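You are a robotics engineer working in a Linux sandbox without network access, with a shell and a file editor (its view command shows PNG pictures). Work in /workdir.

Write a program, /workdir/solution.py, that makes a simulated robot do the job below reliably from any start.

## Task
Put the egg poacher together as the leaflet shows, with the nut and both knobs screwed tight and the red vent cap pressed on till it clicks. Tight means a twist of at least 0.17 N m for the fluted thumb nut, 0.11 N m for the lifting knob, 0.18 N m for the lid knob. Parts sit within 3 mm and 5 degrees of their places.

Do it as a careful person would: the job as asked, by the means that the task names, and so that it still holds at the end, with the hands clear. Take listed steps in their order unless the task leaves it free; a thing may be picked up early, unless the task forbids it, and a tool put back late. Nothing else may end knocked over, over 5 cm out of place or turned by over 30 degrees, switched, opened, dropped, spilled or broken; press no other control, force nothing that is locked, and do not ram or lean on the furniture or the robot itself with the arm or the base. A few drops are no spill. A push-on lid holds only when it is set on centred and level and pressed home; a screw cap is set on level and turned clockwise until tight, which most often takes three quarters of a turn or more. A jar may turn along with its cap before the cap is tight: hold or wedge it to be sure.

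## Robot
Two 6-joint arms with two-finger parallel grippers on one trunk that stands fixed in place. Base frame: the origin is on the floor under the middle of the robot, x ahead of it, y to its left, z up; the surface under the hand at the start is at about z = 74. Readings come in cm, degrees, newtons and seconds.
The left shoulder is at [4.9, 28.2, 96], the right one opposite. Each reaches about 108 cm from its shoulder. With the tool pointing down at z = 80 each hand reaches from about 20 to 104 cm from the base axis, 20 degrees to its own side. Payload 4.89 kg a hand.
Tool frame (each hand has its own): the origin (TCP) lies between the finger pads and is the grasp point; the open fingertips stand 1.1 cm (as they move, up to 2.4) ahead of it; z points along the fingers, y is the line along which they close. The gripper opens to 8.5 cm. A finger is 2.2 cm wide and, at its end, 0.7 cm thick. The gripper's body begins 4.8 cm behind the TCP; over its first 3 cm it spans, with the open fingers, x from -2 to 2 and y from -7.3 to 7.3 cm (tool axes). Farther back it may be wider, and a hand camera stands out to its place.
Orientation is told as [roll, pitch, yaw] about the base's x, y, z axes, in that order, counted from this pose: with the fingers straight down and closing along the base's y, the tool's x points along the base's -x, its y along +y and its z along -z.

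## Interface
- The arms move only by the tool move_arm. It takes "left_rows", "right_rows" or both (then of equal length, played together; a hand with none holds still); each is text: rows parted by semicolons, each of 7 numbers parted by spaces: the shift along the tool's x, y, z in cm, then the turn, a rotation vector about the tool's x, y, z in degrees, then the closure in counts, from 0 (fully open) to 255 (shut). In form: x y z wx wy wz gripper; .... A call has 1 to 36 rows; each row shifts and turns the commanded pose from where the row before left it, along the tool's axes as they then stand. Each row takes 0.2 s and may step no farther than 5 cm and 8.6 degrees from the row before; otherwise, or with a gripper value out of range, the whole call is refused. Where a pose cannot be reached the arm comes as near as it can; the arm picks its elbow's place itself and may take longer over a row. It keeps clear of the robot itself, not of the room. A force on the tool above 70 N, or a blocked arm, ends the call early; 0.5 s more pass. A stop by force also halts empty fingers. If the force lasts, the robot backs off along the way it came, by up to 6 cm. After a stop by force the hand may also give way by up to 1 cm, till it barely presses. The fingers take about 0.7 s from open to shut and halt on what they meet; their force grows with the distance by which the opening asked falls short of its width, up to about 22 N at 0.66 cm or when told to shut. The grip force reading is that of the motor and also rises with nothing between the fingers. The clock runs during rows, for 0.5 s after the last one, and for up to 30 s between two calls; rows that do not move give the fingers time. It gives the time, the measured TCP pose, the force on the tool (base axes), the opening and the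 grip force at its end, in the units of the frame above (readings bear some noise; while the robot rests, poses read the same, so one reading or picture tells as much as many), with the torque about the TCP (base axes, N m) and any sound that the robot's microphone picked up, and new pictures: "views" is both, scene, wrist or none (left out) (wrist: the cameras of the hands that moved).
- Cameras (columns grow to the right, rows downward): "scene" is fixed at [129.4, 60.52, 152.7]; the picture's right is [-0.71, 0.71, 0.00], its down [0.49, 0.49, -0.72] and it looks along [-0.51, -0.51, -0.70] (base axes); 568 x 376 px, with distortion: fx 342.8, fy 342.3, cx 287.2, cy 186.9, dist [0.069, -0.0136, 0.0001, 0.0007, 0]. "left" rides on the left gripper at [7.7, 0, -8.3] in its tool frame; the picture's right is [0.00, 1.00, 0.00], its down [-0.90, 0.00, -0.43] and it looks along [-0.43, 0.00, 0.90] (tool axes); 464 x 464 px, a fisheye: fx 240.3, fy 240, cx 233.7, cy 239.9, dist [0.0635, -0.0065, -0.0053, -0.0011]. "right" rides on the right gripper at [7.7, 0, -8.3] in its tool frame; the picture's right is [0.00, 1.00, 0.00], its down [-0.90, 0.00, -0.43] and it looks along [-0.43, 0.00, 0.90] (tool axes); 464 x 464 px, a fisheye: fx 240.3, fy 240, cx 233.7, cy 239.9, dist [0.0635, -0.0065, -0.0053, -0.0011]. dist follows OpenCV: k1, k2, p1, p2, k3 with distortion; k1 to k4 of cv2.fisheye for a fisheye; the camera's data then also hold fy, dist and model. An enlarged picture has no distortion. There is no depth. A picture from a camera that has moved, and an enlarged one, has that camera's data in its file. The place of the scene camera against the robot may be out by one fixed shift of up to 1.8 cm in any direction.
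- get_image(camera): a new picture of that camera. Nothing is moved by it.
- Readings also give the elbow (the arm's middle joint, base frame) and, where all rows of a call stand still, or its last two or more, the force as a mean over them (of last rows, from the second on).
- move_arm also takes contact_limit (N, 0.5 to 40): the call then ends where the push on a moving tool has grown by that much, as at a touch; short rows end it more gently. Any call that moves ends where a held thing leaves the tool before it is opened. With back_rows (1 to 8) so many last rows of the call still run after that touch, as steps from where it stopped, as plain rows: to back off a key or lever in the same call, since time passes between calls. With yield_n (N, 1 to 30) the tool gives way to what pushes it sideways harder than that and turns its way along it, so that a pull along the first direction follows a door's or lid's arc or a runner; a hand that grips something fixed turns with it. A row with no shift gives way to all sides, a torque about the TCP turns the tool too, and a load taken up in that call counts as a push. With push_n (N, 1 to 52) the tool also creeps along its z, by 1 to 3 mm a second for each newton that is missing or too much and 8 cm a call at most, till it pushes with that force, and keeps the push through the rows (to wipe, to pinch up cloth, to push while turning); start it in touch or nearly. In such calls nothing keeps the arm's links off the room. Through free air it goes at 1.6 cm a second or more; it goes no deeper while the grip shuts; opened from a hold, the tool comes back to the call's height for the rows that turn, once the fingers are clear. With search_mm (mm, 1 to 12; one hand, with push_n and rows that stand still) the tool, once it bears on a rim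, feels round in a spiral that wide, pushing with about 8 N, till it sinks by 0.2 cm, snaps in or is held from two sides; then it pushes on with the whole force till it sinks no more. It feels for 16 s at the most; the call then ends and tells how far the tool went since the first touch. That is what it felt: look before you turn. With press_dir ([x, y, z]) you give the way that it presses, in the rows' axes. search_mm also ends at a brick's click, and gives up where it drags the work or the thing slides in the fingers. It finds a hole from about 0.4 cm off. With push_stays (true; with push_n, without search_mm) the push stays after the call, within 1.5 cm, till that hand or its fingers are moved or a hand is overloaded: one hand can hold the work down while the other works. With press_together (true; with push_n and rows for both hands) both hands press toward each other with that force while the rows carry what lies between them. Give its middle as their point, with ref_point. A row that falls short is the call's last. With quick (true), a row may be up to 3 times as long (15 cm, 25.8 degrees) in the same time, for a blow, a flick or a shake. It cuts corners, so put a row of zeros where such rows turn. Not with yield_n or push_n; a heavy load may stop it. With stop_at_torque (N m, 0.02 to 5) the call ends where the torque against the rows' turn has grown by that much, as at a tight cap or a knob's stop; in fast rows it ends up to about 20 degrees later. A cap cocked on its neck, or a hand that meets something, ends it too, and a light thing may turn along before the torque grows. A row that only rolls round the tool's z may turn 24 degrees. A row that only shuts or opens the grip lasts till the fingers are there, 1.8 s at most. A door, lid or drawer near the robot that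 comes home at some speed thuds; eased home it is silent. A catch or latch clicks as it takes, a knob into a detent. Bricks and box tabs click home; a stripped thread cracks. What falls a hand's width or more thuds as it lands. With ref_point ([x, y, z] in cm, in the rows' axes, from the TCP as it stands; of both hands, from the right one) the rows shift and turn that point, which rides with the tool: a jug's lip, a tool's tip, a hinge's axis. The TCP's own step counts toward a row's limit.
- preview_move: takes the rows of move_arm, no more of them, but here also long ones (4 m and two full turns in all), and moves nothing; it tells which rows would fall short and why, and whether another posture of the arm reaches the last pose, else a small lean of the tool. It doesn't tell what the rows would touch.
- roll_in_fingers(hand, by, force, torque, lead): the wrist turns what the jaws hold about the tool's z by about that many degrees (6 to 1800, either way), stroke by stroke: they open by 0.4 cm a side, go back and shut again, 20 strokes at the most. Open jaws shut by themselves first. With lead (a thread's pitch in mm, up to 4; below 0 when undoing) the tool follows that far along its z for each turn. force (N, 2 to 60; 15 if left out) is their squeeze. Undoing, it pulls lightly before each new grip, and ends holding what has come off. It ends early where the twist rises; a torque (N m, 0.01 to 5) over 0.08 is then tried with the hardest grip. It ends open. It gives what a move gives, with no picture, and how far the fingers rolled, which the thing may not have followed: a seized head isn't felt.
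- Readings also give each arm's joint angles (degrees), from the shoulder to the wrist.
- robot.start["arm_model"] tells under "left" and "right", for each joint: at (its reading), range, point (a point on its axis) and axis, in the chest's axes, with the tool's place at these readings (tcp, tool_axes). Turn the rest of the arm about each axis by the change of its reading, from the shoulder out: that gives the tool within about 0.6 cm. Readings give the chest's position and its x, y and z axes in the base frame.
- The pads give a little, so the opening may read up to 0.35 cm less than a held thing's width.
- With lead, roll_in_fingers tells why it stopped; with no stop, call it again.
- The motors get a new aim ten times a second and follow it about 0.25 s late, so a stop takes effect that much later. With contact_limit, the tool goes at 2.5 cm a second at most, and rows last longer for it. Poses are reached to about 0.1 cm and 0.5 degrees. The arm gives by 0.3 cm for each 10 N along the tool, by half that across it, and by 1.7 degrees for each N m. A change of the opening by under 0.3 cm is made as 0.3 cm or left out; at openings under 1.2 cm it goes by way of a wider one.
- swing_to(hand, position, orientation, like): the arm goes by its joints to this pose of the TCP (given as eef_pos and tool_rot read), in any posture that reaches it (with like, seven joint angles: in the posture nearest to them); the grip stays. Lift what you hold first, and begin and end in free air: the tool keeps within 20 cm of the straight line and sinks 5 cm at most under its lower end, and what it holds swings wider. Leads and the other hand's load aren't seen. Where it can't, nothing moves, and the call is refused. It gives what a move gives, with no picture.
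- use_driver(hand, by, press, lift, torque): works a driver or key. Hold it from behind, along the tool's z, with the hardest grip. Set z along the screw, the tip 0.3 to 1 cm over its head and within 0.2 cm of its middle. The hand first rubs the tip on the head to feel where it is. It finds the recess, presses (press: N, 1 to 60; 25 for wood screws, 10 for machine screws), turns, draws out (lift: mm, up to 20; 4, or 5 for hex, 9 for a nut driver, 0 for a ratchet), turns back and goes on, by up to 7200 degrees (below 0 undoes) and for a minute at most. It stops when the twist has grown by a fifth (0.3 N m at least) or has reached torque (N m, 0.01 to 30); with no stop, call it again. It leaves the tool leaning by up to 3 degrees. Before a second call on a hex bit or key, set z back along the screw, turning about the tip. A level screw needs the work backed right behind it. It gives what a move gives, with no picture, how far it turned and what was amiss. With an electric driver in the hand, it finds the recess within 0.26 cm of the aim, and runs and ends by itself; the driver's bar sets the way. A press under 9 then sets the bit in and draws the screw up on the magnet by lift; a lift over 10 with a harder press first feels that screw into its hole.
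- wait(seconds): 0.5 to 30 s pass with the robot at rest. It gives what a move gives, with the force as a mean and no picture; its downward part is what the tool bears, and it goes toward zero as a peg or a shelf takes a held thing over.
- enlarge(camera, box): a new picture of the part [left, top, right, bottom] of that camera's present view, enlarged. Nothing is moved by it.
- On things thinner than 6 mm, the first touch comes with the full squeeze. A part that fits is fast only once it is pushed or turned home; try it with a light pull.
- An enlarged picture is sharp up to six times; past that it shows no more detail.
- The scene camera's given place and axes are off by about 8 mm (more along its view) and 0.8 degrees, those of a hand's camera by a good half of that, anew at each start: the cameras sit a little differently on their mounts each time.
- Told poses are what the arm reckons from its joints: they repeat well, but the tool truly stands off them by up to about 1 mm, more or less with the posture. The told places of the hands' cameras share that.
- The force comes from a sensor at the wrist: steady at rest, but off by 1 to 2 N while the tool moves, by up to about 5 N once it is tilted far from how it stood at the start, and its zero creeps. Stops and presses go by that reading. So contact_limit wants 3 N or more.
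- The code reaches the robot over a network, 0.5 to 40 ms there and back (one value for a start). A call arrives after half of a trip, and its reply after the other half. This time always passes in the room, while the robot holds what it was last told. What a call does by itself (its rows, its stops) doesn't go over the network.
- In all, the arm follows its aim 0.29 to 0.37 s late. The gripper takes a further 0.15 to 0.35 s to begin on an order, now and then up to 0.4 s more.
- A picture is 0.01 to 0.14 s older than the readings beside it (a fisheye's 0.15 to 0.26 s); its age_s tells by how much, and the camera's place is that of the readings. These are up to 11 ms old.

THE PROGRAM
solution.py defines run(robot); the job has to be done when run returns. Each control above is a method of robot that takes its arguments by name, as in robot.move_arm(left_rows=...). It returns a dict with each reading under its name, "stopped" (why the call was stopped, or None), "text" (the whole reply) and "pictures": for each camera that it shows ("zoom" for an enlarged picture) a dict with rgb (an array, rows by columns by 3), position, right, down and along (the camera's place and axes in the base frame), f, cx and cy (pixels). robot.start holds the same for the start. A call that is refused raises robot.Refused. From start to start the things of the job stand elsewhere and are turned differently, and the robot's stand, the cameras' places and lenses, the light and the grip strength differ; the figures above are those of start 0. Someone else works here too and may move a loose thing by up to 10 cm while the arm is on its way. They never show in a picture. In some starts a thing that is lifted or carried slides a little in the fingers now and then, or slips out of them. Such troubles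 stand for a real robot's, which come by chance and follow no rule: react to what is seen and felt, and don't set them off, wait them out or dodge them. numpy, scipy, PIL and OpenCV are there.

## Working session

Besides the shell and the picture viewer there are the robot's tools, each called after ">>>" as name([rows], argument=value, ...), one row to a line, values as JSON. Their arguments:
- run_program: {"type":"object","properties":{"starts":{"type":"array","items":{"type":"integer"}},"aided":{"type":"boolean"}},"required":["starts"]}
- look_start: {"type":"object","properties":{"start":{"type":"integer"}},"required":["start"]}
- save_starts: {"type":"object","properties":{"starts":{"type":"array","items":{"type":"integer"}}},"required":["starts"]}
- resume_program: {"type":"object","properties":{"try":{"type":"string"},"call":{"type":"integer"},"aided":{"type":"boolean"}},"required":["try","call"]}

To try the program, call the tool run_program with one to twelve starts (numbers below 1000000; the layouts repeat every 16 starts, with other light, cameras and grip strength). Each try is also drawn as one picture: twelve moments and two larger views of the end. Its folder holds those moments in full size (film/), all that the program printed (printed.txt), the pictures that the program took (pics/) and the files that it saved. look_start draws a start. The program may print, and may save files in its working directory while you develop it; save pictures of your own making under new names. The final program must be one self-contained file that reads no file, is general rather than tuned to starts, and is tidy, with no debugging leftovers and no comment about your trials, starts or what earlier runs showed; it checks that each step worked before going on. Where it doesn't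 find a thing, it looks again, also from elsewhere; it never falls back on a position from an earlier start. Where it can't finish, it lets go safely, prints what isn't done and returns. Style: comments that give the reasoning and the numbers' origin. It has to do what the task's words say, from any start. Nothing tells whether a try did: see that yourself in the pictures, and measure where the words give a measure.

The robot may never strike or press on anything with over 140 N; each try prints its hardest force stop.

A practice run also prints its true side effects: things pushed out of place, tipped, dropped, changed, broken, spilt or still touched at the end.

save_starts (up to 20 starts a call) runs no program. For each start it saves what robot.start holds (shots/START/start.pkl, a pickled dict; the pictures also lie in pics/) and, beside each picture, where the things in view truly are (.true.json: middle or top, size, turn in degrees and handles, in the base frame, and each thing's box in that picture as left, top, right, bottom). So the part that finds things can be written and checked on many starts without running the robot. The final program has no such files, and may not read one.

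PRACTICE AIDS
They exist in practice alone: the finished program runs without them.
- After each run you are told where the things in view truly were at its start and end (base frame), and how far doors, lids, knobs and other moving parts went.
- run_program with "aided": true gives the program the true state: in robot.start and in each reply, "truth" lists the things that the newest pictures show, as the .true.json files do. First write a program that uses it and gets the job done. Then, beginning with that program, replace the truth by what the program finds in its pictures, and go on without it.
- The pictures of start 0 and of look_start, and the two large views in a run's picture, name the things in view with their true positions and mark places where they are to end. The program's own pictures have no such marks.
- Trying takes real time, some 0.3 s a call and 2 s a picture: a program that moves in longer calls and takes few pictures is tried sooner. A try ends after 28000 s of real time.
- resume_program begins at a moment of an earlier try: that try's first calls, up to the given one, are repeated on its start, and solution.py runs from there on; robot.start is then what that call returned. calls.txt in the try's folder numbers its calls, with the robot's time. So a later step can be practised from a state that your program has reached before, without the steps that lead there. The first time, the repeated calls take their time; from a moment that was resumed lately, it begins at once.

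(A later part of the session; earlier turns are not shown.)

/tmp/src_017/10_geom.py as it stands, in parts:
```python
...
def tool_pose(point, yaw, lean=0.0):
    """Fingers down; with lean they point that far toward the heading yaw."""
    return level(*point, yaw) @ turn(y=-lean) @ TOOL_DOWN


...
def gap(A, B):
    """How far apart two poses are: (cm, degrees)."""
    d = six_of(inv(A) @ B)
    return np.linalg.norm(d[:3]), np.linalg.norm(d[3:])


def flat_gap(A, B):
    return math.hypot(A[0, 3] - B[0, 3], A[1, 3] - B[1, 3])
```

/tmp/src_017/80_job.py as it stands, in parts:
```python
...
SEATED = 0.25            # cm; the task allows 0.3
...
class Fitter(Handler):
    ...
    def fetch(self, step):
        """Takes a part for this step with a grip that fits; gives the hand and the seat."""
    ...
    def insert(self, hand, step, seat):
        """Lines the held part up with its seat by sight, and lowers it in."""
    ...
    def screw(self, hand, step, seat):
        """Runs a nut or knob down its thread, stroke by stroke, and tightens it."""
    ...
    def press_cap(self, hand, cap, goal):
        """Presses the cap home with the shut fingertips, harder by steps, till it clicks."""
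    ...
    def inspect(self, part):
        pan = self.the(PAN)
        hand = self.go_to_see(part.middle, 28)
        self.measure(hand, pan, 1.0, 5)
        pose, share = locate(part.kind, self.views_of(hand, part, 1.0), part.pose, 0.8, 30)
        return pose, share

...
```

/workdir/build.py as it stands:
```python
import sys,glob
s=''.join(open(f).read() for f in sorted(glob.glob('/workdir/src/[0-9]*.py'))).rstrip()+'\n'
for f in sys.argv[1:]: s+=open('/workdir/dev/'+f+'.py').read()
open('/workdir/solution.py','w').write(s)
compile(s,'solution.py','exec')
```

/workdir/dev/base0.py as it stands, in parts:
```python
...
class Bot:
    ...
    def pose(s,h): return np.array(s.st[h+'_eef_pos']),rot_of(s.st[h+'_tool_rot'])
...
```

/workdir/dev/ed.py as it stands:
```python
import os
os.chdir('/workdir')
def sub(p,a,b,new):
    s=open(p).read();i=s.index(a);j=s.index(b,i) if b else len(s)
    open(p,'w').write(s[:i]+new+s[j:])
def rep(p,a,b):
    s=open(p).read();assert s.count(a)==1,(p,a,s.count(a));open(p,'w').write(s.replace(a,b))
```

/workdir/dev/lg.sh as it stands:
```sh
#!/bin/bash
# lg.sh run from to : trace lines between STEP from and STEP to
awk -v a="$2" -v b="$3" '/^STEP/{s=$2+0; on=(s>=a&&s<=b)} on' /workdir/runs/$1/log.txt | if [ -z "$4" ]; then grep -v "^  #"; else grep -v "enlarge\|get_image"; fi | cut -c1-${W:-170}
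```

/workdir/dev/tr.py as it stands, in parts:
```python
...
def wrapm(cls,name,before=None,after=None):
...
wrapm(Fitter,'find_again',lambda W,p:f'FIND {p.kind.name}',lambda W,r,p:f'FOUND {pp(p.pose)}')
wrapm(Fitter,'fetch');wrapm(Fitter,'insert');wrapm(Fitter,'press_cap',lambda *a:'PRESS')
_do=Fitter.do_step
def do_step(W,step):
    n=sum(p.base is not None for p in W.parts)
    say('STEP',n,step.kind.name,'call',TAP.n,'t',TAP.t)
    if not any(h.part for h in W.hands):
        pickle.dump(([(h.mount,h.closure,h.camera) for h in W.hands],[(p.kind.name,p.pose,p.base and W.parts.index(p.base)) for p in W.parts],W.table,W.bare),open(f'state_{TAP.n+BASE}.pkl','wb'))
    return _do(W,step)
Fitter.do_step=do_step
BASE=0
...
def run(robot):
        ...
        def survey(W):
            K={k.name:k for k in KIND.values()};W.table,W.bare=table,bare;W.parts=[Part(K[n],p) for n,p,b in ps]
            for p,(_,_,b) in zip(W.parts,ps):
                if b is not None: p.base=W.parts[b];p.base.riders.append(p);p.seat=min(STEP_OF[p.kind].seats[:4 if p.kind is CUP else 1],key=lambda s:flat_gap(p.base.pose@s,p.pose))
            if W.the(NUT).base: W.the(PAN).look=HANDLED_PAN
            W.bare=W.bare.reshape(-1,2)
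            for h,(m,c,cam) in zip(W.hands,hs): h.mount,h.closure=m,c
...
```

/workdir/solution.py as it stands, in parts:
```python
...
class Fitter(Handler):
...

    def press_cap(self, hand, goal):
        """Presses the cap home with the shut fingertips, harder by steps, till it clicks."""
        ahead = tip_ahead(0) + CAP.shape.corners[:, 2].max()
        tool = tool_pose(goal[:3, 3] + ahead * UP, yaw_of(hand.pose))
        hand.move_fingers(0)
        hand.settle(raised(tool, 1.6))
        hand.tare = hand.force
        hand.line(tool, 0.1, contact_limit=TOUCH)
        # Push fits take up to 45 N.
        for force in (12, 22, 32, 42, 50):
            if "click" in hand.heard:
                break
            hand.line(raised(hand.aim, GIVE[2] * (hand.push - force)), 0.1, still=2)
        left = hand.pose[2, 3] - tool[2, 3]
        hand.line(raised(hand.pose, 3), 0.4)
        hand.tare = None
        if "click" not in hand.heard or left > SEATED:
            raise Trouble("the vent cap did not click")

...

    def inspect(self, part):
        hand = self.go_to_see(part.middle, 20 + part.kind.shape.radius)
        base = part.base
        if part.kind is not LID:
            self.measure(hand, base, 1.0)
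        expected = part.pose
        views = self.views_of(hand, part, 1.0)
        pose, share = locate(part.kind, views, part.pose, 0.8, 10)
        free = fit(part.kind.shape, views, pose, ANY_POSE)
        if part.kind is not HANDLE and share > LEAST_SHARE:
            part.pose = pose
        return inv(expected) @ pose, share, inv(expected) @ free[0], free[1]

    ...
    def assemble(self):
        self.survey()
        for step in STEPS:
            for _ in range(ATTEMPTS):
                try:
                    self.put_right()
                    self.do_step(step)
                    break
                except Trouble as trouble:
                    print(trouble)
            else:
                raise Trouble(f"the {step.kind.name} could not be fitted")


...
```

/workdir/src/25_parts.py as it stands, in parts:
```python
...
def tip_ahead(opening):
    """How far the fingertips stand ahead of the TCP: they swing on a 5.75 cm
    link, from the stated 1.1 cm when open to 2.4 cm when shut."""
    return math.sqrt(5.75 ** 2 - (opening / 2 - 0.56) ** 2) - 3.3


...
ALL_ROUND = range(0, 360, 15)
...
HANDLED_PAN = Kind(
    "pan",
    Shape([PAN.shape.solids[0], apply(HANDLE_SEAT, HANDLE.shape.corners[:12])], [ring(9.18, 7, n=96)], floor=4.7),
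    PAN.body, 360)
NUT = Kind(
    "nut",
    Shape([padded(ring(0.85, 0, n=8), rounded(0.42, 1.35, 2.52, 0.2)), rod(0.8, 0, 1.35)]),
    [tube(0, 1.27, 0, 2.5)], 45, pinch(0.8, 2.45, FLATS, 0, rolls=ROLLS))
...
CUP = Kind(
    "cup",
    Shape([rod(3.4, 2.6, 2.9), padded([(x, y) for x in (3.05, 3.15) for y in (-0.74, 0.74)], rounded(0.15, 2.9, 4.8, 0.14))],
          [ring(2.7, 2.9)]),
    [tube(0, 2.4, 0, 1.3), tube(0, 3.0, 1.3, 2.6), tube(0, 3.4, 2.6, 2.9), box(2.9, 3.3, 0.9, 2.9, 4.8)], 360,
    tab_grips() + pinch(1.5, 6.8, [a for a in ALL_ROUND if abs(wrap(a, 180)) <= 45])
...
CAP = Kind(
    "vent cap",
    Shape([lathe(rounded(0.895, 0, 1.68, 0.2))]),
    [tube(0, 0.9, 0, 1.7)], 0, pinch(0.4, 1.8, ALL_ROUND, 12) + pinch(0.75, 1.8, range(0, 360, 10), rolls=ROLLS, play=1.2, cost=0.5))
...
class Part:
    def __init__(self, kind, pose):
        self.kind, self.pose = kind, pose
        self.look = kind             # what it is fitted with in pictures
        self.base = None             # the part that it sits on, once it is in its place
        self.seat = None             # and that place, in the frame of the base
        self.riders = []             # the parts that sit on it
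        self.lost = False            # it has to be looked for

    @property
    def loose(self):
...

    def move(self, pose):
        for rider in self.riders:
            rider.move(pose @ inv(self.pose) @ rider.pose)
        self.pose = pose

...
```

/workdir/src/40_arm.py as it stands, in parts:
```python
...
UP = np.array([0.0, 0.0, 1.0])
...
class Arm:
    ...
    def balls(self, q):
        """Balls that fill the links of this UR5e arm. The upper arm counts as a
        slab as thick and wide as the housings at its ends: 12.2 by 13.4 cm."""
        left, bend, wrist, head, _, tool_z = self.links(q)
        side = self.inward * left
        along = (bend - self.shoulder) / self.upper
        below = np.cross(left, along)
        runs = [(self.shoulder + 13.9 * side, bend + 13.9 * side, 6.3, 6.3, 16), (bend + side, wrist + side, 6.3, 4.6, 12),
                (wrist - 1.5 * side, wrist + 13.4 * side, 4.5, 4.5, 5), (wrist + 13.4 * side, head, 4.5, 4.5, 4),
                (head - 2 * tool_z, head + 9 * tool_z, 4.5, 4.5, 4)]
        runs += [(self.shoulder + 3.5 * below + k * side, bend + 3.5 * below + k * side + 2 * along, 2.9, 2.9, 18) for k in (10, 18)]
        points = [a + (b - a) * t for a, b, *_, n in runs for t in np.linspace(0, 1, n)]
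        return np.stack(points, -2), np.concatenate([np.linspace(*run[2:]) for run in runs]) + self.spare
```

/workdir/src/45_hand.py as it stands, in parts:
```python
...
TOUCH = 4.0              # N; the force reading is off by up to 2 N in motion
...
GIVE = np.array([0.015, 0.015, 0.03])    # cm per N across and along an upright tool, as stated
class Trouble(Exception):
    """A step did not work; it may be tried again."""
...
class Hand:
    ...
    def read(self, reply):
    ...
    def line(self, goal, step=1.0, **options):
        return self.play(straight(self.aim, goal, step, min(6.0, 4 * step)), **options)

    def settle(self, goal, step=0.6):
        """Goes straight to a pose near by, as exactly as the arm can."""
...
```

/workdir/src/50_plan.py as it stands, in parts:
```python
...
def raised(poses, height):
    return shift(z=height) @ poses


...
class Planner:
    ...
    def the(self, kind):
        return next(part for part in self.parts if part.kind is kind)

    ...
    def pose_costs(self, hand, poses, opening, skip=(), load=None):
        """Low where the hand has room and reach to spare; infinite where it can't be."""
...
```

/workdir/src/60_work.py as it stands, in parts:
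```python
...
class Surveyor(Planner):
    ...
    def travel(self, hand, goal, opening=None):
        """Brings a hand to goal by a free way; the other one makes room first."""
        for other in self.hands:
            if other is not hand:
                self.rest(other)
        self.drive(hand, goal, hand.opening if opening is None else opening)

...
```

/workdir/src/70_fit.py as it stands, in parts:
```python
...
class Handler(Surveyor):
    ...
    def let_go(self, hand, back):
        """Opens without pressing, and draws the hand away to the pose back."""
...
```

```bash
cd /workdir; cat > /tmp/e1.py <<'EOF'
exec(open('/workdir/dev/ed.py').read())
rep('src/40_arm.py','''        runs += [(self.shoulder + 3.5 * below + k * side, bend + 3.5 * below + k * side + 2 * along, 2.9, 2.9, 18) for k in (10, 18)]''',
'''        runs += [(self.shoulder + 3.5 * below + k * side, bend + 3.5 * below + k * side + 2 * along, 3.3, 3.3, 18) for k in (10, 18)]''')
rep('src/25_parts.py','''        self.lost = False            # it has to be looked for
''','''        self.lost = False            # it has to be looked for
        self.checked = False         # it has been seen to sit as it should
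''')
rep('src/25_parts.py','''    def move(self, pose):
        for rider''','''    def join(self, base, seat):
        self.base, self.seat, self.pose = base, seat, base.pose @ seat
        base.riders.append(self)

    def part_from_base(self):
        self.base.riders.remove(self)
        self.base, self.lost = None, True

    def move(self, pose):
        for rider''')
rep('src/80_job.py','''        if not parts:
            raise Trouble('none left')
''','')
sub('src/80_job.py','    def press_cap','    def inspect','''    def press_cap(self, cap):
        """Presses the cap home with the shut fingertips, harder by steps, till it clicks."""
        tip = cap.pose[:3, 3] + (tip_ahead(0) + CAP.shape.corners[:, 2].max()) * UP
        tools = np.array([tool_pose(tip, yaw) for yaw in ALL_ROUND])
        options = [(cost + gap(hand.pose, tool)[1] / 200 + flat_gap(hand.pose, tool) / 50, hand, tool)
                   for hand in self.hands for cost, tool in zip(self.pose_costs(hand, tools, 0, [cap]), tools)]
        _, hand, tool = min(options, key=lambda option: option[0])
        self.travel(hand, raised(tool, 4), 0)
        hand.settle(raised(tool, 1.8))
        hand.tare, hand.heard = hand.force, ""
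        hand.line(tool, 0.1, contact_limit=TOUCH)
        # Push fits take up to 45 N.
        for force in (12, 22, 32, 42, 50):
            if "click" in hand.heard:
                break
            hand.line(raised(hand.aim, GIVE[2] * (hand.push - force)), 0.1, still=2)
        left = hand.pose[2, 3] - tool[2, 3]
        hand.line(raised(hand.pose, 4), 0.4)
        hand.tare = None
        return abs(left) < SEATED

    def fit(self, step):
        """Brings a part to its place and leaves it there."""
        hand, seat = self.fetch(step)
        part, base = hand.part, self.the(step.on)
        self.insert(hand, step, seat)
        if step.thread:
            self.screw(hand, step, seat)
        self.let_go(hand, raised(hand.pose, 5))
        part.join(base, seat if step.kind is CUP else step.seats[0])
        if step.kind is NUT:
            base.look = HANDLED_PAN
        return part

    def finish(self, part):
        """Makes sure that a part sits as it should, and sets it straight if it doesn't."""
        home = part.kind is not CAP or self.press_cap(part)
        for _ in range(4):
            correction = self.inspect(part)
            if correction is None:
                part.checked = home
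                break
            self.adjust(part, correction)
        if not part.checked:
            raise Trouble(f"the {part.kind.name} does not sit as it should")

''')
rep('src/80_job.py','''            base.riders.remove(part)
            part.base, part.lost = None, True
''','''            part.part_from_base()
''')
rep('src/80_job.py','''                    self.do_step(step)
''','''                    self.finish(next((part for part in self.parts if part.base and not part.checked), None) or self.fit(step))
''')
rep('dev/tr.py','_do=Fitter.do_step','_do=Fitter.fit')
rep('dev/tr.py','Fitter.do_step=do_step','Fitter.fit=do_step')
rep('dev/tr.py',"p.base=W.parts[b];","p.checked=True;p.base=W.parts[b];")
rep('dev/tr.py',"wrapm(Fitter,'press_cap',lambda *a:'PRESS')","wrapm(Fitter,'press_cap',lambda *a:'PRESS',lambda W,r,*a:f'PRESSED {r}');wrapm(Fitter,'finish');wrapm(Fitter,'put_right')")
EOF
python3 /tmp/e1.py; grep -n "def fit\|^def fit" src/*.py; python3 build.py hook tr; cd dev; time python3 tp.py 0 1 2 3 4 5 6 7 8 9 10 11 12 13 14 15
```

```text
src/30_view.py:170:def fit(shape, views, pose, leeway=UPRIGHT, reaches=(8, 5, 3.5, 2.5, 2.5)):
src/30_view.py:195:def fit_mount(shape, views, pose):
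src/50_plan.py:172:    def fitters(self, part, goal):
src/80_job.py:225:    def fit(self, step):
0 handle:L1.1 liftin:L1.5>L cup:L0.7 cup:L0.9>L lid:R0.5 vent c:L0.2 9s
1 handle:[cup]L>L 10s
2 handle:L0.2 trivet:L0.5 cup:L0.7 cup:L>R0.5 cup:L2.0(6.6)>R lid:[vent c]R1.2>R vent c:R0.2 15s
3 handle:L1.2 cup:L0.7 cup:R0.7 cup:L0.9>L vent c:L0.5 8s
4 handle:[cup]L>L cup:L0.7 vent c:R0.5 11s
5 handle:[cup]L>L0.2 nut:L0.5>L cup:L0.7 cup:L0.7>L vent c:L0.2 16s
6 cup:L0.5 cup:L0.7 vent c:R2.0(6.3)>R 7s
7 liftin:L1.8>L cup:L0.7 cup:L1.0>L0.7 cup:L2.6(8.2)>L0.5 lid:R0.7 vent c:L0.9>L0.2 18s
8 handle:L0.2 trivet:L0.7 cup:L0.7 cup:FAIL[72. 69.] 10s
9 handle:[cup]L>L2.3(6.3)>L liftin:L0.5>L cup:L0.7 cup:L0.9 lid:[vent c]R3.5(9.6)>R0.5 vent c:L0.2 19s
10 cup:L1.8>L finger:R1.5>R vent c:L1.3>L 12s
11 handle:R0.7 nut:R(4.0) cup:L0.7 cup:R0.7 8s
12 handle:L0.2 nut:L1.3>R cup:L0.7 vent c:R0.7>R 10s
13 handle:[cup]L>L0.2 cup:L0.7 17s
14 handle:L0.2 11s
15 handle:R2.5(6.6)>L nut:L0.2>L cup:L0.2>L0.5 cup:L1.6>L0.7 vent c:L0.5 14s
real	3m14.948s
user	3m50.327s
sys	0m1.403s
```

```bash
cd /workdir; sed -i 's/    def fit(self, step)/    def install(self, step)/; s/or self.fit(step))/or self.install(step))/' src/80_job.py; sed -i 's/Fitter.fit=/Fitter.install=/; s/_do=Fitter.fit/_do=Fitter.install/' dev/tr.py; python3 build.py hook tr
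```

```text
(no output)
```

>>> run_program(starts=[37,38,43,45])

```text
start 37: the program ran to its end; ended at 1384 s after 703 calls; force stops 0; side effects: none; picture: runs/019_start37/film.png
truly, at the start (base frame, cm): poacher pan middle [79.0, 2.8, 77.5], turned 90.0 degrees; pan handle middle [90.4, 13.4, 74.8], turned 95.0 degrees; three-armed trivet middle [52.8, 40.3, 76.9], turned 168.0 degrees; cup plate middle [52.8, -33.7, 74.9], turned 90.0 degrees; poaching cup middle [66.4, 18.2, 76.4], turned 168.0 degrees; poaching cup middle [81.8, 21.8, 76.4], turned 8.0 degrees; poaching cup middle [79.6, 49.9, 76.4], turned -145.0 degrees; poaching cup middle [100.4, 29.3, 76.4], turned 51.0 degrees; poacher lid middle [86.5, -25.7, 77.4], turned -30.0 degrees; finger guard middle [64.4, -15.2, 74.6], turned 85.0 degrees; fluted thumb nut middle [101.1, 44.1, 75.2], turned -48.0 degrees; lifting knob middle [84.1, 33.9, 75.2], turned -161.0 degrees; lid knob middle [78.0, -47.1, 75.5], turned 80.0 degrees; vent cap middle [64.7, 4.2, 74.8], turned -38.0 degrees; leaflet middle [49.1, 4.0, 87.3], turned 90.0 degrees
truly, at the end (base frame, cm): poacher pan middle [78.9, 1.5, 77.5], turned 93.0 degrees; pan handle middle [78.1, 17.5, 79.4], turned 93.0 degrees; three-armed trivet middle [76.9, -1.5, 77.4], turned 92.0 degrees; cup plate middle [78.9, -1.4, 78.6], turned 92.0 degrees; poaching cup middle [82.7, -4.9, 77.8], turned -43.0 degrees; poaching cup middle [82.5, 2.4, 77.8], turned 47.0 degrees; poaching cup middle [75.2, 2.3, 77.8], turned 140.0 degrees; poaching cup middle [75.5, -5.1, 77.8], turned -134.0 degrees; poacher lid middle [79.0, -1.4, 83.7], turned 94.0 degrees; finger guard middle [79.0, -1.4, 85.8], turned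 88.0 degrees; fluted thumb nut middle [78.3, 12.3, 81.4], turned -77.0 degrees; lifting knob middle [78.9, -1.4, 80.8], turned -115.0 degrees; lid knob middle [79.0, -1.4, 87.9], turned 109.0 degrees; vent cap middle [85.0, -1.0, 84.2], turned -51.0 degrees
the cup has slipped out of the fingers
the cup has slipped out of the fingers
the cup has slid in the fingers
the hand met something
the left arm was stopped: the arm touched something
the lid has slid in the fingers
the lid has slid in the fingers

start 38: the program ran to its end; ended at 996 s after 498 calls; force stops 0; side effects: none; picture: runs/019_start38/film.png
truly, at the start (base frame, cm): poacher pan middle [76.2, -7.1, 77.5], turned 94.0 degrees; pan handle middle [78.9, 17.1, 74.8], turned -77.0 degrees; three-armed trivet middle [60.2, 42.8, 76.9], turned -159.0 degrees; cup plate middle [55.1, -43.0, 74.9], turned 122.0 degrees; poaching cup middle [62.0, 4.0, 76.4], turned 160.0 degrees; poaching cup middle [93.0, 23.7, 76.4], turned 44.0 degrees; poaching cup middle [64.2, 18.6, 76.4], turned -134.0 degrees; poaching cup middle [90.4, 45.8, 76.4], turned 178.0 degrees; poacher lid middle [84.6, -33.2, 77.4], turned 1.0 degrees; finger guard middle [60.6, -13.2, 74.6], turned 92.0 degrees; fluted thumb nut middle [55.5, 22.1, 75.2], turned -32.0 degrees; lifting knob middle [84.6, 37.9, 75.2], turned -179.0 degrees; lid knob middle [78.6, -49.9, 75.5], turned 25.0 degrees; vent cap middle [98.9, -6.5, 74.8], turned -90.0 degrees; leaflet middle [46.0, -5.9, 87.3], turned 90.0 degrees
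truly, at the end (base frame, cm): poacher pan middle [76.2, -6.9, 77.5], turned 94.0 degrees; pan handle middle [75.1, 9.1, 79.4], turned 94.0 degrees; three-armed trivet middle [77.4, -11.3, 77.4], turned -146.0 degrees; cup plate middle [76.3, -9.7, 78.6], turned -176.0 degrees; poaching cup middle [79.7, -5.8, 77.8], turned 49.0 degrees; poaching cup middle [80.2, -13.1, 77.8], turned -42.0 degrees; poaching cup middle [73.0, -13.6, 77.8], turned -132.0 degrees; poaching cup middle [72.3, -6.2, 77.8], turned 138.0 degrees; poacher lid middle [76.3, -9.7, 83.7], turned 91.0 degrees; finger guard middle [76.2, -9.6, 85.8], turned 94.0 degrees; fluted thumb nut middle [75.4, 3.9, 81.4], turned -53.0 degrees; lifting knob middle [76.3, -9.7, 80.8], turned 172.0 degrees; lid knob middle [76.3, -9.7, 87.9], turned 48.0 degrees; vent cap middle [98.9, -6.5, 74.8], turned -90.0 degrees; churn paddle middle [60.0, 79.0, 75.5], turned 115.0 degrees
the vent cap was not gripped
no way was found to bring the vent cap in
no way was found to bring the vent cap in
no way was found to bring the vent cap in
no way was found to bring the vent cap in
no way was found to bring the vent cap in
no way was found to bring the vent cap in
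Not done: the vent cap could not be fitted

start 43: the program ran to its end; ended at 410 s after 235 calls; force stops 5, the hardest at 79 N; side effects: po nut is still touched; picture: runs/019_start43/film.png
truly, at the start (base frame, cm): poacher pan middle [78.6, -6.8, 77.5], turned -5.0 degrees; pan handle middle [79.4, 20.7, 74.8], turned 9.0 degrees; three-armed trivet middle [47.8, 28.3, 76.9], turned 89.0 degrees; cup plate middle [47.6, -39.6, 74.9], turned -14.0 degrees; poaching cup middle [58.1, 2.0, 76.4], turned 171.0 degrees; poaching cup middle [60.1, 13.2, 76.4], turned -179.0 degrees; poaching cup middle [87.1, 12.4, 76.4], turned 173.0 degrees; poaching cup middle [62.3, 41.9, 76.4], turned -96.0 degrees; poacher lid middle [79.5, -34.5, 77.4], turned -18.0 degrees; finger guard middle [60.7, -23.3, 74.6], turned 72.0 degrees; fluted thumb nut middle [71.5, 8.4, 75.2], turned -37.0 degrees; lifting knob middle [66.4, 32.6, 75.2], turned -143.0 degrees; lid knob middle [73.6, -52.8, 75.5], turned -146.0 degrees; vent cap middle [60.1, -15.4, 74.8], turned -73.0 degrees; leaflet middle [40.6, -5.3, 87.3], turned 91.0 degrees
truly, at the end (base frame, cm): poacher pan middle [47.5, -58.0, 99.3], turned -4.0 degrees; pan handle middle [53.4, -58.5, 114.3], turned -8.0 degrees; three-armed trivet middle [47.8, 28.3, 76.9], turned 89.0 degrees; cup plate middle [47.6, -39.6, 74.9], turned -14.0 degrees; poaching cup middle [53.1, 3.1, 76.4], turned 140.0 degrees; poaching cup middle [60.1, 13.2, 76.4], turned -179.0 degrees; poaching cup middle [87.1, 12.4, 76.4], turned 173.0 degrees; poaching cup middle [62.3, 41.9, 76.4], turned -96.0 degrees; poacher lid middle [79.7, -34.8, 77.4], turned -18.0 degrees; finger guard middle [60.7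, -23.3, 74.6], turned 72.0 degrees; fluted thumb nut middle [49.0, -58.0, 110.7], turned 127.0 degrees; lifting knob middle [66.4, 32.6, 75.2], turned -143.0 degrees; lid knob middle [73.6, -52.8, 75.5], turned -146.0 degrees; vent cap middle [60.1, -15.4, 74.8], turned -73.0 degrees; churn paddle middle [55.0, 79.0, 75.5], turned 115.0 degrees
the nut does not get tight
the hand met something
the hand met something
the hand met something
the hand met something
the hand met something
Not done: the nut could not be fitted

start 45: the program ran to its end; ended at 1145 s after 588 calls; force stops 0; side effects: none; picture: runs/019_start45/film.png
truly, at the start (base frame, cm): poacher pan middle [65.0, -1.3, 77.5], turned 86.0 degrees; pan handle middle [95.8, 19.2, 74.8], turned 3.0 degrees; three-armed trivet middle [54.9, 39.7, 76.9], turned 90.0 degrees; cup plate middle [44.0, -38.7, 74.9], turned 83.0 degrees; poaching cup middle [81.9, 7.2, 76.4], turned -112.0 degrees; poaching cup middle [63.3, 20.7, 76.4], turned -8.0 degrees; poaching cup middle [75.3, 20.1, 76.4], turned -150.0 degrees; poaching cup middle [64.0, 53.6, 76.4], turned 15.0 degrees; poacher lid middle [72.5, -29.5, 77.4], turned -30.0 degrees; finger guard middle [58.9, -23.8, 74.6], turned 72.0 degrees; fluted thumb nut middle [81.0, 34.5, 75.2], turned -113.0 degrees; lifting knob middle [73.9, 31.8, 75.2], turned -169.0 degrees; lid knob middle [70.4, -51.1, 75.5], turned -177.0 degrees; vent cap middle [53.9, 16.3, 74.8], turned 44.0 degrees; leaflet middle [40.6, -1.3, 87.3], turned 92.0 degrees
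truly, at the end (base frame, cm): poacher pan middle [65.1, -1.2, 77.5], turned 85.0 degrees; pan handle middle [66.3, 14.8, 79.4], turned 86.0 degrees; cup plate middle [64.8, -4.0, 78.6], turned 85.0 degrees; poaching cup middle [60.8, -7.3, 77.8], turned -141.0 degrees; poaching cup middle [68.1, -7.9, 77.8], turned -50.0 degrees; poaching cup middle [61.4, 0.0, 77.8], turned 130.0 degrees; poaching cup middle [68.8, -0.7, 77.8], turned 41.0 degrees; poacher lid middle [64.7, -4.0, 83.7], turned 85.0 degrees; finger guard middle [64.7, -4.0, 85.8], turned 96.0 degrees; fluted thumb nut middle [66.0, 9.6, 81.4], turned -135.0 degrees; lifting knob middle [64.8, -4.0, 80.8], turned -120.0 degrees; lid knob middle [64.7, -4.0, 87.9], turned -140.0 degrees; vent cap middle [93.0, -3.2, 74.9], turned 166.0 degrees
the left arm was stopped: stopped in row 14 (left hand): the held thing left the tool; the commanded pose is now the measured one
the cup has slipped out of the fingers
the right arm was stopped: stopped in row 7 (right hand): the held thing left the tool; the commanded pose is now the measured one
the vent cap has slipped out of the fingers
the vent cap is not in its place
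the vent cap is not where it was
the vent cap is not where it was
the vent cap is not where it was
Not done: the vent cap could not be fitted
```

View /workdir/runs/019_start37/film.png

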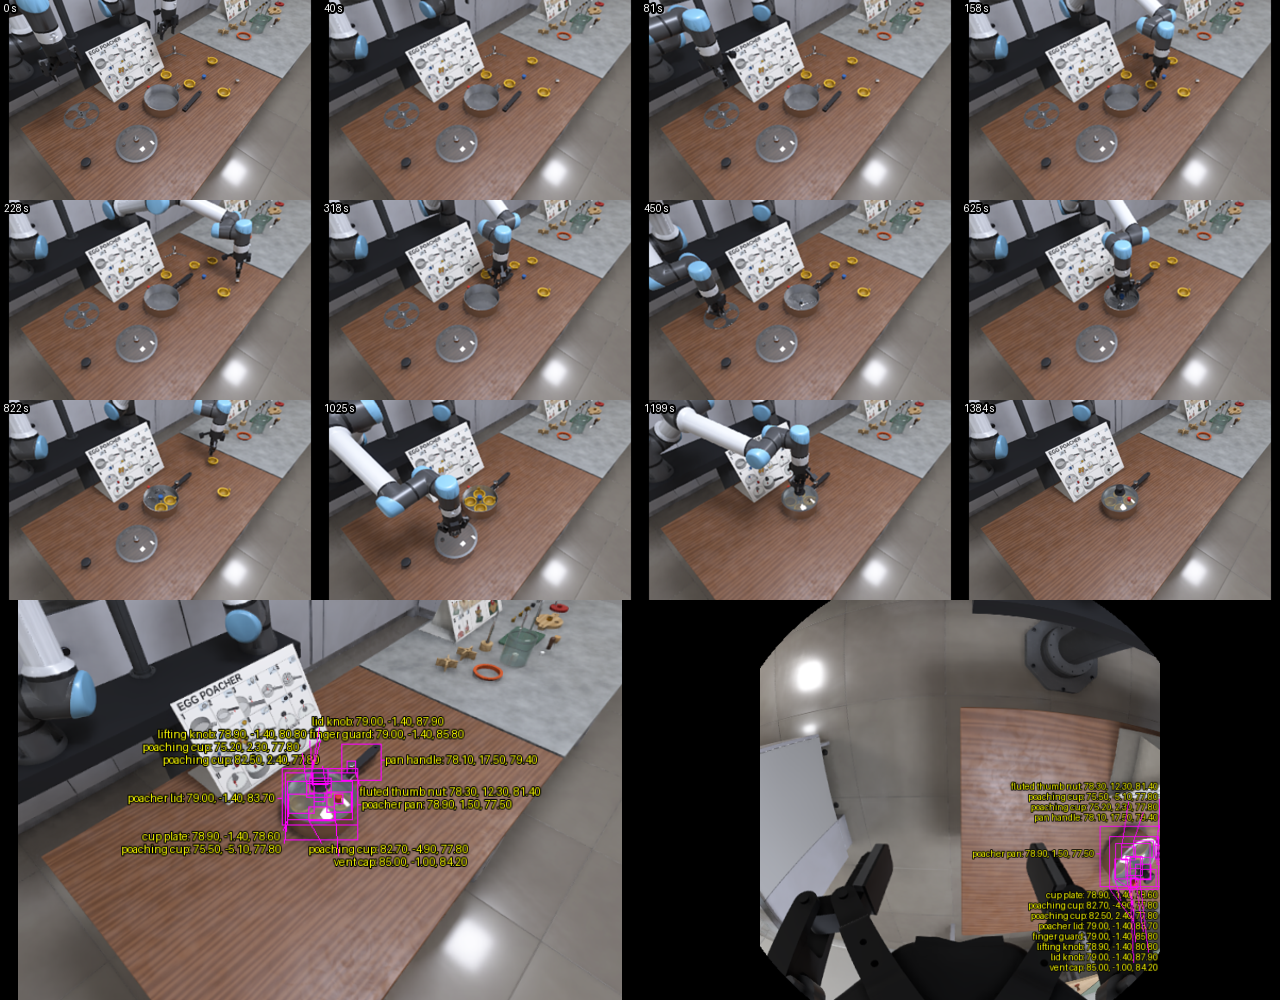

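```bash
cd /workdir; W=200 dev/lg.sh 019_start37 0 12 | grep -v "^see\|^scan"; W=250 dev/lg.sh 019_start37 12 12 all | tail -22
```

```text
STEP 0 handle call 93 t 122.4
TAKE cup (81.62 21.83 73.99 y7.5 t0.0) left cost 0.0 width 1.8 fits True
TROUBLE in take : the cup has slipped out of the fingers
FIND cup
FOUND (82.84 21.88 73.99 y7.1 t0.0) (4s)
STEP 0 handle call 103 t 150.2
TAKE cup (82.84 21.88 73.99 y7.1 t0.0) left cost 0.0 width 1.8 fits True
hold vs grip [-0.02 -0.02 -0.12 0.20 0.10 -0.32] bias [-0.01 0.00 -0.02 -0.00 0.20 0.00] (13s)
PUT cup (73.76 38.07 73.99 y7.1 t0.0)
slid 0.01 hold vs grip [-0.02 -0.01 -0.11 0.20 0.18 -0.32] (1s)
LOWERED cup left -0.01 push 1.2 (7s)
TAKE handle (90.95 5.63 73.99 y94.6 t0.0) left cost 0.2 width 2.45 fits True
hold vs grip [0.04 -0.05 -0.02 0.11 -0.10 -0.08] bias [-0.00 0.00 -0.03 0.00 0.12 0.03] (15s)
slid 0.11 hold vs grip [0.01 -0.04 -0.01 0.11 -0.66 -0.10] (1s)
LOWERED handle left 0.06 push 1.5 (10s)
slid 0.09 hold vs grip [-0.01 -0.05 -0.00 0.11 -1.04 -0.02] (1s)
INSPECT handle [-0.20 -0.08 0.00 0.00 0.00 2.13] -> None (4s)
STEP 1 nut call 137 t 222.7
TAKE nut (101.25 44.08 73.99 y0.2 t0.0) left cost 0.5 width 2.45 fits False
hold vs grip [0.05 -0.01 0.02 -0.16 -0.10 -0.74] bias [0.04 0.02 -0.03 -0.11 0.25 0.02] (12s)
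PUT nut (82.76 41.07 73.99 y0.2 t0.0)
slid 0.10 hold vs grip [-0.01 -0.01 -0.05 -0.16 -0.29 -0.70] (1s)
LOWERED nut left 0.01 push 1.5 (7s)
TAKE nut (82.77 40.99 73.99 y1.2 t0.0) left cost 0.0 width 2.45 fits True
hold vs grip [-0.00 -0.04 0.06 0.20 0.10 -0.35] bias [0.02 0.01 -0.03 -0.02 0.04 -0.00] (10s)
slid 0.07 hold vs grip [0.01 0.03 0.05 0.20 0.17 -0.32] (1s)
LOWERED nut left 0.67 push 0.9 (5s)
SCREW
TIGHTEN zero 0.0
TIGHT True (8s)
INSPECT nut [-0.16 -0.07 0.00 0.00 0.00 10.36] -> None (4s)
STEP 2 trivet call 216 t 395.9
TAKE trivet (53.14 42.22 73.99 y48.2 t0.0) left cost 0.0 width 1.8 fits True
hold vs grip [0.05 -0.05 -0.09 0.10 -0.10 0.14] bias [0.02 0.00 -0.03 -0.00 -0.21 0.02] (13s)
slid 0.13 hold vs grip [0.04 -0.04 -0.03 0.10 -0.55 0.29] (1s)
LOWERED trivet left 0.14 push 2.2 (10s)
slid 0.03 hold vs grip [0.04 -0.03 -0.04 0.10 -0.69 0.34] (1s)
INSPECT trivet [0.06 -0.26 0.00 0.00 0.00 -0.03] -> None (3s)
STEP 3 plate call 236 t 433.5
TAKE plate (52.61 -33.50 73.99 y-0.0 t0.0) right cost 0.0 width 2.05 fits True
hold vs grip [-0.00 -0.04 -0.01 -0.00 -0.30 -0.06] bias [-0.00 0.00 -0.03 -0.00 0.00 -0.01] (16s)
slid 0.03 hold vs grip [-0.02 -0.03 -0.02 -0.00 -0.22 -0.04] (1s)
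LOWERED plate left 0.07 push 1.7 (14s)
slid 0.04 hold vs grip [0.00 -0.04 -0.03 -0.00 -0.10 -0.05] (1s)
INSPECT plate [-0.13 -0.04 0.00 0.00 0.00 0.31] -> None (4s)
STEP 4 lifting knob call 257 t 474.1
TAKE lifting knob (83.87 34.05 73.99 y-12.9 t0.0) left cost 0.0 width 2.5 fits True
hold vs grip [0.01 0.03 0.06 0.00 0.10 -0.59] bias [0.04 0.01 -0.06 -0.00 0.38 0.05] (16s)
slid 0.07 hold vs grip [-0.00 0.01 -0.00 -0.00 -0.25 -0.57] (1s)
LOWERED lifting knob left 0.74 push 0.5 (7s)
SCREW
TIGHTEN zero -0.01
TIGHT True (5s)
INSPECT lifting knob [0.02 0.01 0.00 0.00 0.00 2.75] -> (array([-0.35354201, -0.01125722]), -6.847148508353229) (4s)
ADJUST
INSPECT lifting knob [0.04 0.06 0.00 0.00 0.00 3.47] -> None (4s)
STEP 5 cup call 336 t 650.6
TAKE cup (73.75 38.08 73.99 y7.2 t0.0) left cost 0.0 width 1.8 fits True
hold vs grip [-0.05 0.03 -0.07 -0.00 -0.10 -0.01] bias [0.00 0.00 -0.01 0.00 -0.03 -0.00] (11s)
slid 0.05 hold vs grip [-0.05 -0.03 -0.08 -0.00 -0.29 -0.01] (1s)
LOWERED cup left 0.05 push 1.2 (12s)
slid 0.03 hold vs grip [-0.06 -0.04 -0.07 -0.00 0.06 -0.01] (1s)
INSPECT cup [-0.02 0.02 0.00 0.00 0.00 0.22] -> None (4s)
STEP 6 cup call 356 t 686.9
TAKE cup (66.27 18.18 73.99 y168.3 t0.0) right cost 0.0 width 1.8 fits True
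TROUBLE in take : the cup has slipped out of the fingers
FIND cup
FOUND (64.46 18.34 73.99 y174.8 t0.0) (5s)
STEP 6 cup call 367 t 714.1
TAKE cup (64.46 18.34 73.99 y174.8 t0.0) right cost 0.0 width 1.8 fits True
hold vs grip [0.00 -0.10 -0.01 0.10 -0.40 1.28] bias [-0.02 -0.01 0.07 0.00 0.08 0.09] (12s)
slid 0.07 hold vs grip [-0.04 -0.16 -0.01 0.10 -0.22 1.27] (1s)
LOWERED cup left 0.03 push 1.7 (11s)
slid 0.04 hold vs grip [-0.04 -0.13 -0.00 0.10 0.09 1.26] (1s)
INSPECT cup [-0.08 -0.04 0.00 0.00 0.00 -3.30] -> (array([ 0., -0.]), 3.3028426072849015) (4s)
ADJUST
INSPECT cup [-0.06 -0.03 0.00 0.00 0.00 -0.75] -> None (5s)
STEP 7 cup call 401 t 780.3
TAKE cup (79.42 49.80 73.99 y-144.9 t0.0) left cost 0.7 width 1.8 fits True
hold vs grip [0.01 0.03 0.06 0.00 0.00 0.04] bias [-0.04 -0.00 -0.04 0.00 0.01 0.00] (17s)
slid inf hold vs grip [0.01 0.03 0.06 0.00 0.00 0.04] (1s)
TROUBLE in insert : the cup has slid in the fingers
PUT cup (79.65 49.90 73.99 y-144.5 t0.0)
slid 0.45 hold vs grip [0.08 -0.28 0.11 0.00 2.11 0.03] (1s)
LOWERED cup left -0.19 push 3.1 (8s)
STEP 7 cup call 420 t 822.5
TAKE cup (80.01 50.08 73.99 y-143.1 t0.0) left cost 0.7 width 1.8 fits True
hold vs grip [0.08 0.00 -0.06 -0.20 0.20 -0.17] bias [-0.02 -0.00 -0.02 -0.00 0.04 0.01] (9s)
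slid 0.09 hold vs grip [0.06 0.00 -0.12 -0.20 -0.10 -0.18] (1s)
LOWERED cup left 0.01 push 0.7 (13s)
slid 0.04 hold vs grip [0.07 0.00 -0.10 -0.20 0.11 -0.15] (1s)
INSPECT cup [-0.04 -0.24 0.00 0.00 0.00 2.35] -> None (3s)
STEP 8 cup call 440 t 855.1
TAKE cup (100.22 29.30 73.99 y51.2 t0.0) left cost 0.7 width 6.8 fits False
TROUBLE in take : the hand met something
STEP 8 cup call 445 t 865.4
TAKE cup (100.39 29.28 73.99 y50.9 t0.0) left cost 0.9 width 6.8 fits False
TROUBLE in take : the left arm was stopped: the arm touched something
STEP 8 cup call 446 t 867.9
TAKE cup (100.39 29.28 73.99 y50.9 t0.0) left cost 0.9 width 6.8 fits False
hold vs grip [-0.04 0.12 -0.03 0.43 -0.40 1.06] bias [0.02 -0.02 -0.02 -0.02 -0.00 0.02] (10s)
PUT cup (82.76 38.07 73.99 y50.9 t0.0)
slid 0.03 hold vs grip [-0.05 0.12 -0.05 0.43 -0.48 1.14] (1s)
LOWERED cup left 0.02 push 1.0 (7s)
TAKE cup (82.73 38.12 73.99 y49.4 t0.0) left cost 0.0 width 1.8 fits True
hold vs grip [0.04 -0.01 0.01 0.10 0.30 1.55] bias [-0.01 0.00 0.01 0.01 0.26 0.01] (12s)
slid 0.25 hold vs grip [0.08 -0.01 -0.08 0.08 1.67 1.55] (1s)
LOWERED cup left -0.01 push 0.6 (12s)
slid 0.07 hold vs grip [0.05 -0.01 -0.02 0.08 1.74 1.54] (1s)
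INSPECT cup [-0.18 -0.06 0.00 0.00 0.00 -1.10] -> None (5s)
STEP 9 lid call 481 t 935.8
TAKE lid (86.55 -25.72 73.99 y-120.6 t0.0) right cost 0.0 width 2.6 fits True
hold vs grip [0.03 -0.00 0.02 -0.00 -0.20 -0.29] bias [0.00 0.01 0.07 0.11 0.00 -0.01] (18s)
slid 0.16 hold vs grip [0.09 -0.00 0.01 0.00 0.40 -0.26] (1s)
LOWERED lid left 1.08 push 0.4 (6s)
slid inf hold vs grip [0.09 -0.00 0.01 0.00 0.40 -0.26] (1s)
slid 0.07 hold vs grip [0.07 -0.00 0.00 0.00 0.16 -0.24] (1s)
LOWERED lid left 1.10 push 1.0 (6s)
slid inf hold vs grip [0.07 -0.00 0.00 0.00 0.16 -0.24] (1s)
slid 0.02 hold vs grip [0.08 -0.01 0.01 0.00 0.08 -0.21] (1s)
LOWERED lid left 1.02 push 1.8 (5s)
slid 0.09 hold vs grip [0.05 -0.01 0.02 0.00 -0.27 -0.19] (1s)
slid 0.04 hold vs grip [0.06 -0.01 0.02 0.00 -0.14 -0.18] (1s)
LOWERED lid left 1.38 push -4.3 (14s)
slid inf hold vs grip [0.06 -0.01 0.02 0.00 -0.14 -0.18] (1s)
slid inf hold vs grip [0.06 -0.01 0.02 0.00 -0.14 -0.18] (1s)
TROUBLE in insert : the lid has slid in the fingers
PUT lid (86.53 -25.74 73.99 y-120.4 t0.0)
slid inf hold vs grip [0.06 -0.01 0.02 0.00 -0.14 -0.18] (1s)
LOWERED lid left 1.02 push 0.7 (4s)
STEP 9 lid call 537 t 1033.9
TAKE lid (86.51 -25.71 73.99 y-121.1 t0.0) right cost 0.0 width 2.6 fits True
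hold vs grip [-0.05 -0.01 0.04 -0.10 0.00 -0.28] bias [0.00 0.01 0.06 0.12 0.03 -0.01] (12s)
slid inf hold vs grip [-0.05 -0.01 0.04 -0.10 0.00 -0.28] (1s)
TROUBLE in insert : the lid has slid in the fingers
PUT lid (86.50 -25.66 73.99 y-121.3 t0.0)
slid inf hold vs grip [-0.05 -0.01 0.04 -0.10 0.00 -0.28] (1s)
LOWERED lid left 0.84 push 0.3 (5s)
STEP 9 lid call 553 t 1072.0
TAKE lid (86.61 -25.61 73.99 y-118.3 t0.0) right cost 0.0 width 2.6 fits True
hold vs grip [0.00 -0.02 0.05 -0.10 0.10 0.30] bias [0.02 -0.01 0.06 0.00 -0.00 -0.00] (12s)
slid 0.05 hold vs grip [-0.02 -0.01 0.03 -0.10 0.05 0.30] (1s)
LOWERED lid left 0.33 push 1.0 (6s)
slid 0.29 hold vs grip [-0.07 -0.02 0.08 -0.10 -1.06 0.30] (1s)
slid 0.04 hold vs grip [-0.04 -0.01 0.06 -0.10 -1.12 0.30] (1s)
LOWERED lid left 0.04 push 0.8 (10s)
slid 0.05 hold vs grip [-0.04 -0.03 0.05 -0.10 -0.98 0.30] (1s)
INSPECT lid [0.03 0.06 0.00 0.00 0.00 0.68] -> None (2s)
STEP 10 finger guard call 581 t 1128.4
TAKE finger guard (64.39 -15.16 73.99 y-0.0 t0.0) right cost 0.0 width 2.2 fits True
hold vs grip [0.05 -0.02 0.04 0.20 -0.20 0.20] bias [-0.00 -0.00 0.00 0.01 -0.03 0.00] (9s)
slid 0.03 hold vs grip [0.06 -0.01 0.02 0.20 -0.28 0.20] (1s)
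LOWERED finger guard left 0.12 push 0.5 (11s)
INSPECT finger guard [-0.02 0.09 0.00 0.00 0.00 -0.00] -> None (3s)
STEP 11 lid knob call 599 t 1159.8
TAKE lid knob (77.67 -46.94 73.99 y-0.0 t0.0) right cost 0.0 width 4.0 fits True
hold vs grip [-0.04 -0.03 0.02 0.10 -0.20 0.10] bias [0.03 -0.01 -0.03 0.08 0.28 -0.00] (10s)
slid 0.03 hold vs grip [-0.04 -0.06 0.00 0.10 -0.15 0.10] (1s)
LOWERED lid knob left 0.60 push 0.6 (7s)
SCREW
TIGHTEN zero -0.01
TIGHT True (8s)
INSPECT lid knob [0.01 0.05 0.00 0.00 0.00 -0.00] -> (array([-0.11485746, -0.13138935]), 1.3440167645443353) (5s)
ADJUST
INSPECT lid knob [0.06 -0.04 0.00 0.00 0.00 -0.00] -> (array([ 0.00627974, -0.21170691]), 1.0176089096122496) (4s)
ADJUST
INSPECT lid knob [0.05 -0.04 0.00 0.00 0.00 -0.00] -> None (4s)
STEP 12 vent cap call 675 t 1322.8
TAKE vent cap (64.82 4.20 73.99 y-0.0 t0.0) right cost 0.0 width 1.8 fits True
hold vs grip [-0.00 -0.04 0.02 -0.10 -0.20 0.10] bias [0.02 0.01 -0.02 0.06 -0.22 -0.00] (10s)
slid 0.02 hold vs grip [-0.00 -0.04 -0.00 -0.10 -0.12 0.10] (1s)
LOWERED vent cap left 0.12 push 1.2 (10s)
PRESS
PRESSED True (47s)
INSPECT vent cap [-0.02 0.01 0.00 0.00 0.00 -0.00] -> None (3s)
see insert lid (79.04 -1.33 80.29 y3.4 t0.0) moved [0.09 -0.01 0.00 0.00 0.00 0.44] share 0.67
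  #687 t1344.1 move_arm6  r p[85.06 -0.94 87.7] r[0.1 -0.4 3.2] F[-1.1 -0.5 -0.4] T[0.08 -0.14 -0.01] op1.8 
  #688 t1348.2 move_arm18 {'contact_limit': 4.0} r p[85.03 -0.97 86.27] r[0.1 -0.4 3.2] F[-0.2 -1.2 0.8] T[0.17 -0.02 -0.01] op1.8 stopped in row 18 (right hand): the force on the tool changed by as much as was asked; the commanded pose now lies on t
LOWERED vent cap left 0.12 push 1.2 (10s)
  #689 t1350.5 move_arm5  r p[85.03 -0.97 86.27] r[0.0 -0.4 3.2] F[-0.2 -0.9 0.1] T[0.13 -0.01 -0.01] op3.4 
  #690 t1352.8 move_arm8  r p[85.12 -0.96 91.31] r[0.0 -0.3 3.2] F[-0.8 -0.7 -0.9] T[0.11 -0.1 -0.03] op3.4 
PRESS
  #691 t1354.3 move_arm4  r p[85.12 -0.97 91.42] r[0.2 0.2 0.2] F[-0.9 -0.3 -0.3] T[0.06 -0.1 -0.01] op0.0 
  #692 t1356.0 move_arm5  r p[85.13 -0.99 89.22] r[0.2 0.2 0.2] F[-0.3 -0.3 -0.1] T[0.03 0.0 0.0] op0.0 
  #693 t1360.5 move_arm19 {'contact_limit': 4.0} r p[85.11 -0.99 87.64] r[0.2 0.2 0.2] F[-0.5 0.0 1.5] T[0.0 -0.07 0.01] op0.0 
  #694 t1362.4 move_arm6  r p[85.11 -0.99 87.63] r[0.0 0.2 0.2] F[-0.7 0.2 6.7] T[-0.03 -0.02 0.01] op0.0 
  #695 t1364.5 move_arm7  r p[85.12 -1.0 87.61] r[0.1 0.1 0.2] F[-2.1 -0.5 14.9] T[0.0 -0.03 0.01] op0.0 
  #696 t1366.8 move_arm8  r p[85.12 -1.0 87.59] r[0.2 -0.2 0.2] F[-2.0 -0.1 23.0] T[-0.01 0.02 0.01] op0.0 
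  #697 t1369.1 move_arm8  r p[85.1 -0.98 87.47] r[0.1 -0.1 0.2] F[-5.4 -2.4 30.1] T[-0.04 0.13 0.01] op0.0 heard: snap
  #698 t1371.4 move_arm8  r p[85.1 -0.97 87.46] r[0.1 -0.3 0.2] F[-7.7 -3.2 40.4] T[-0.09 0.16 0.0] op0.0 
  #699 t1374.9 move_arm14  r p[84.91 -0.98 90.23] r[0.0 0.1 0.2] F[-0.7 -0.5 -0.6] T[0.08 -0.1 -0.02] op0.0 
PRESSED True (47s)
  #700 t1377.6 move_arm10  r p[83.93 -1.52 94.78] r[-0.1 0.0 27.3] F[-0.7 -0.4 -0.8] T[0.06 -0.07 -0.02] op8.52 
see inspect lid (78.94 -1.36 80.29 y3.7 t0.0) moved [-0.11 -0.02 0.00 0.00 0.00 0.30] share 0.81
see inspect vent cap (84.91 -0.96 83.31 y3.7 t0.0) moved [-0.02 0.01 0.00 0.00 0.00 0.00] share 1.00
INSPECT vent cap [-0.02 0.01 0.00 0.00 0.00 -0.00] -> None (3s)
  #703 t1383.9 move_arm27  r p[47.96 -57.89 112.2] r[-0.4 0.2 -0.1] F[0.0 -0.5 -0.9] T[0.08 0.01 -0.01] op8.52 
```

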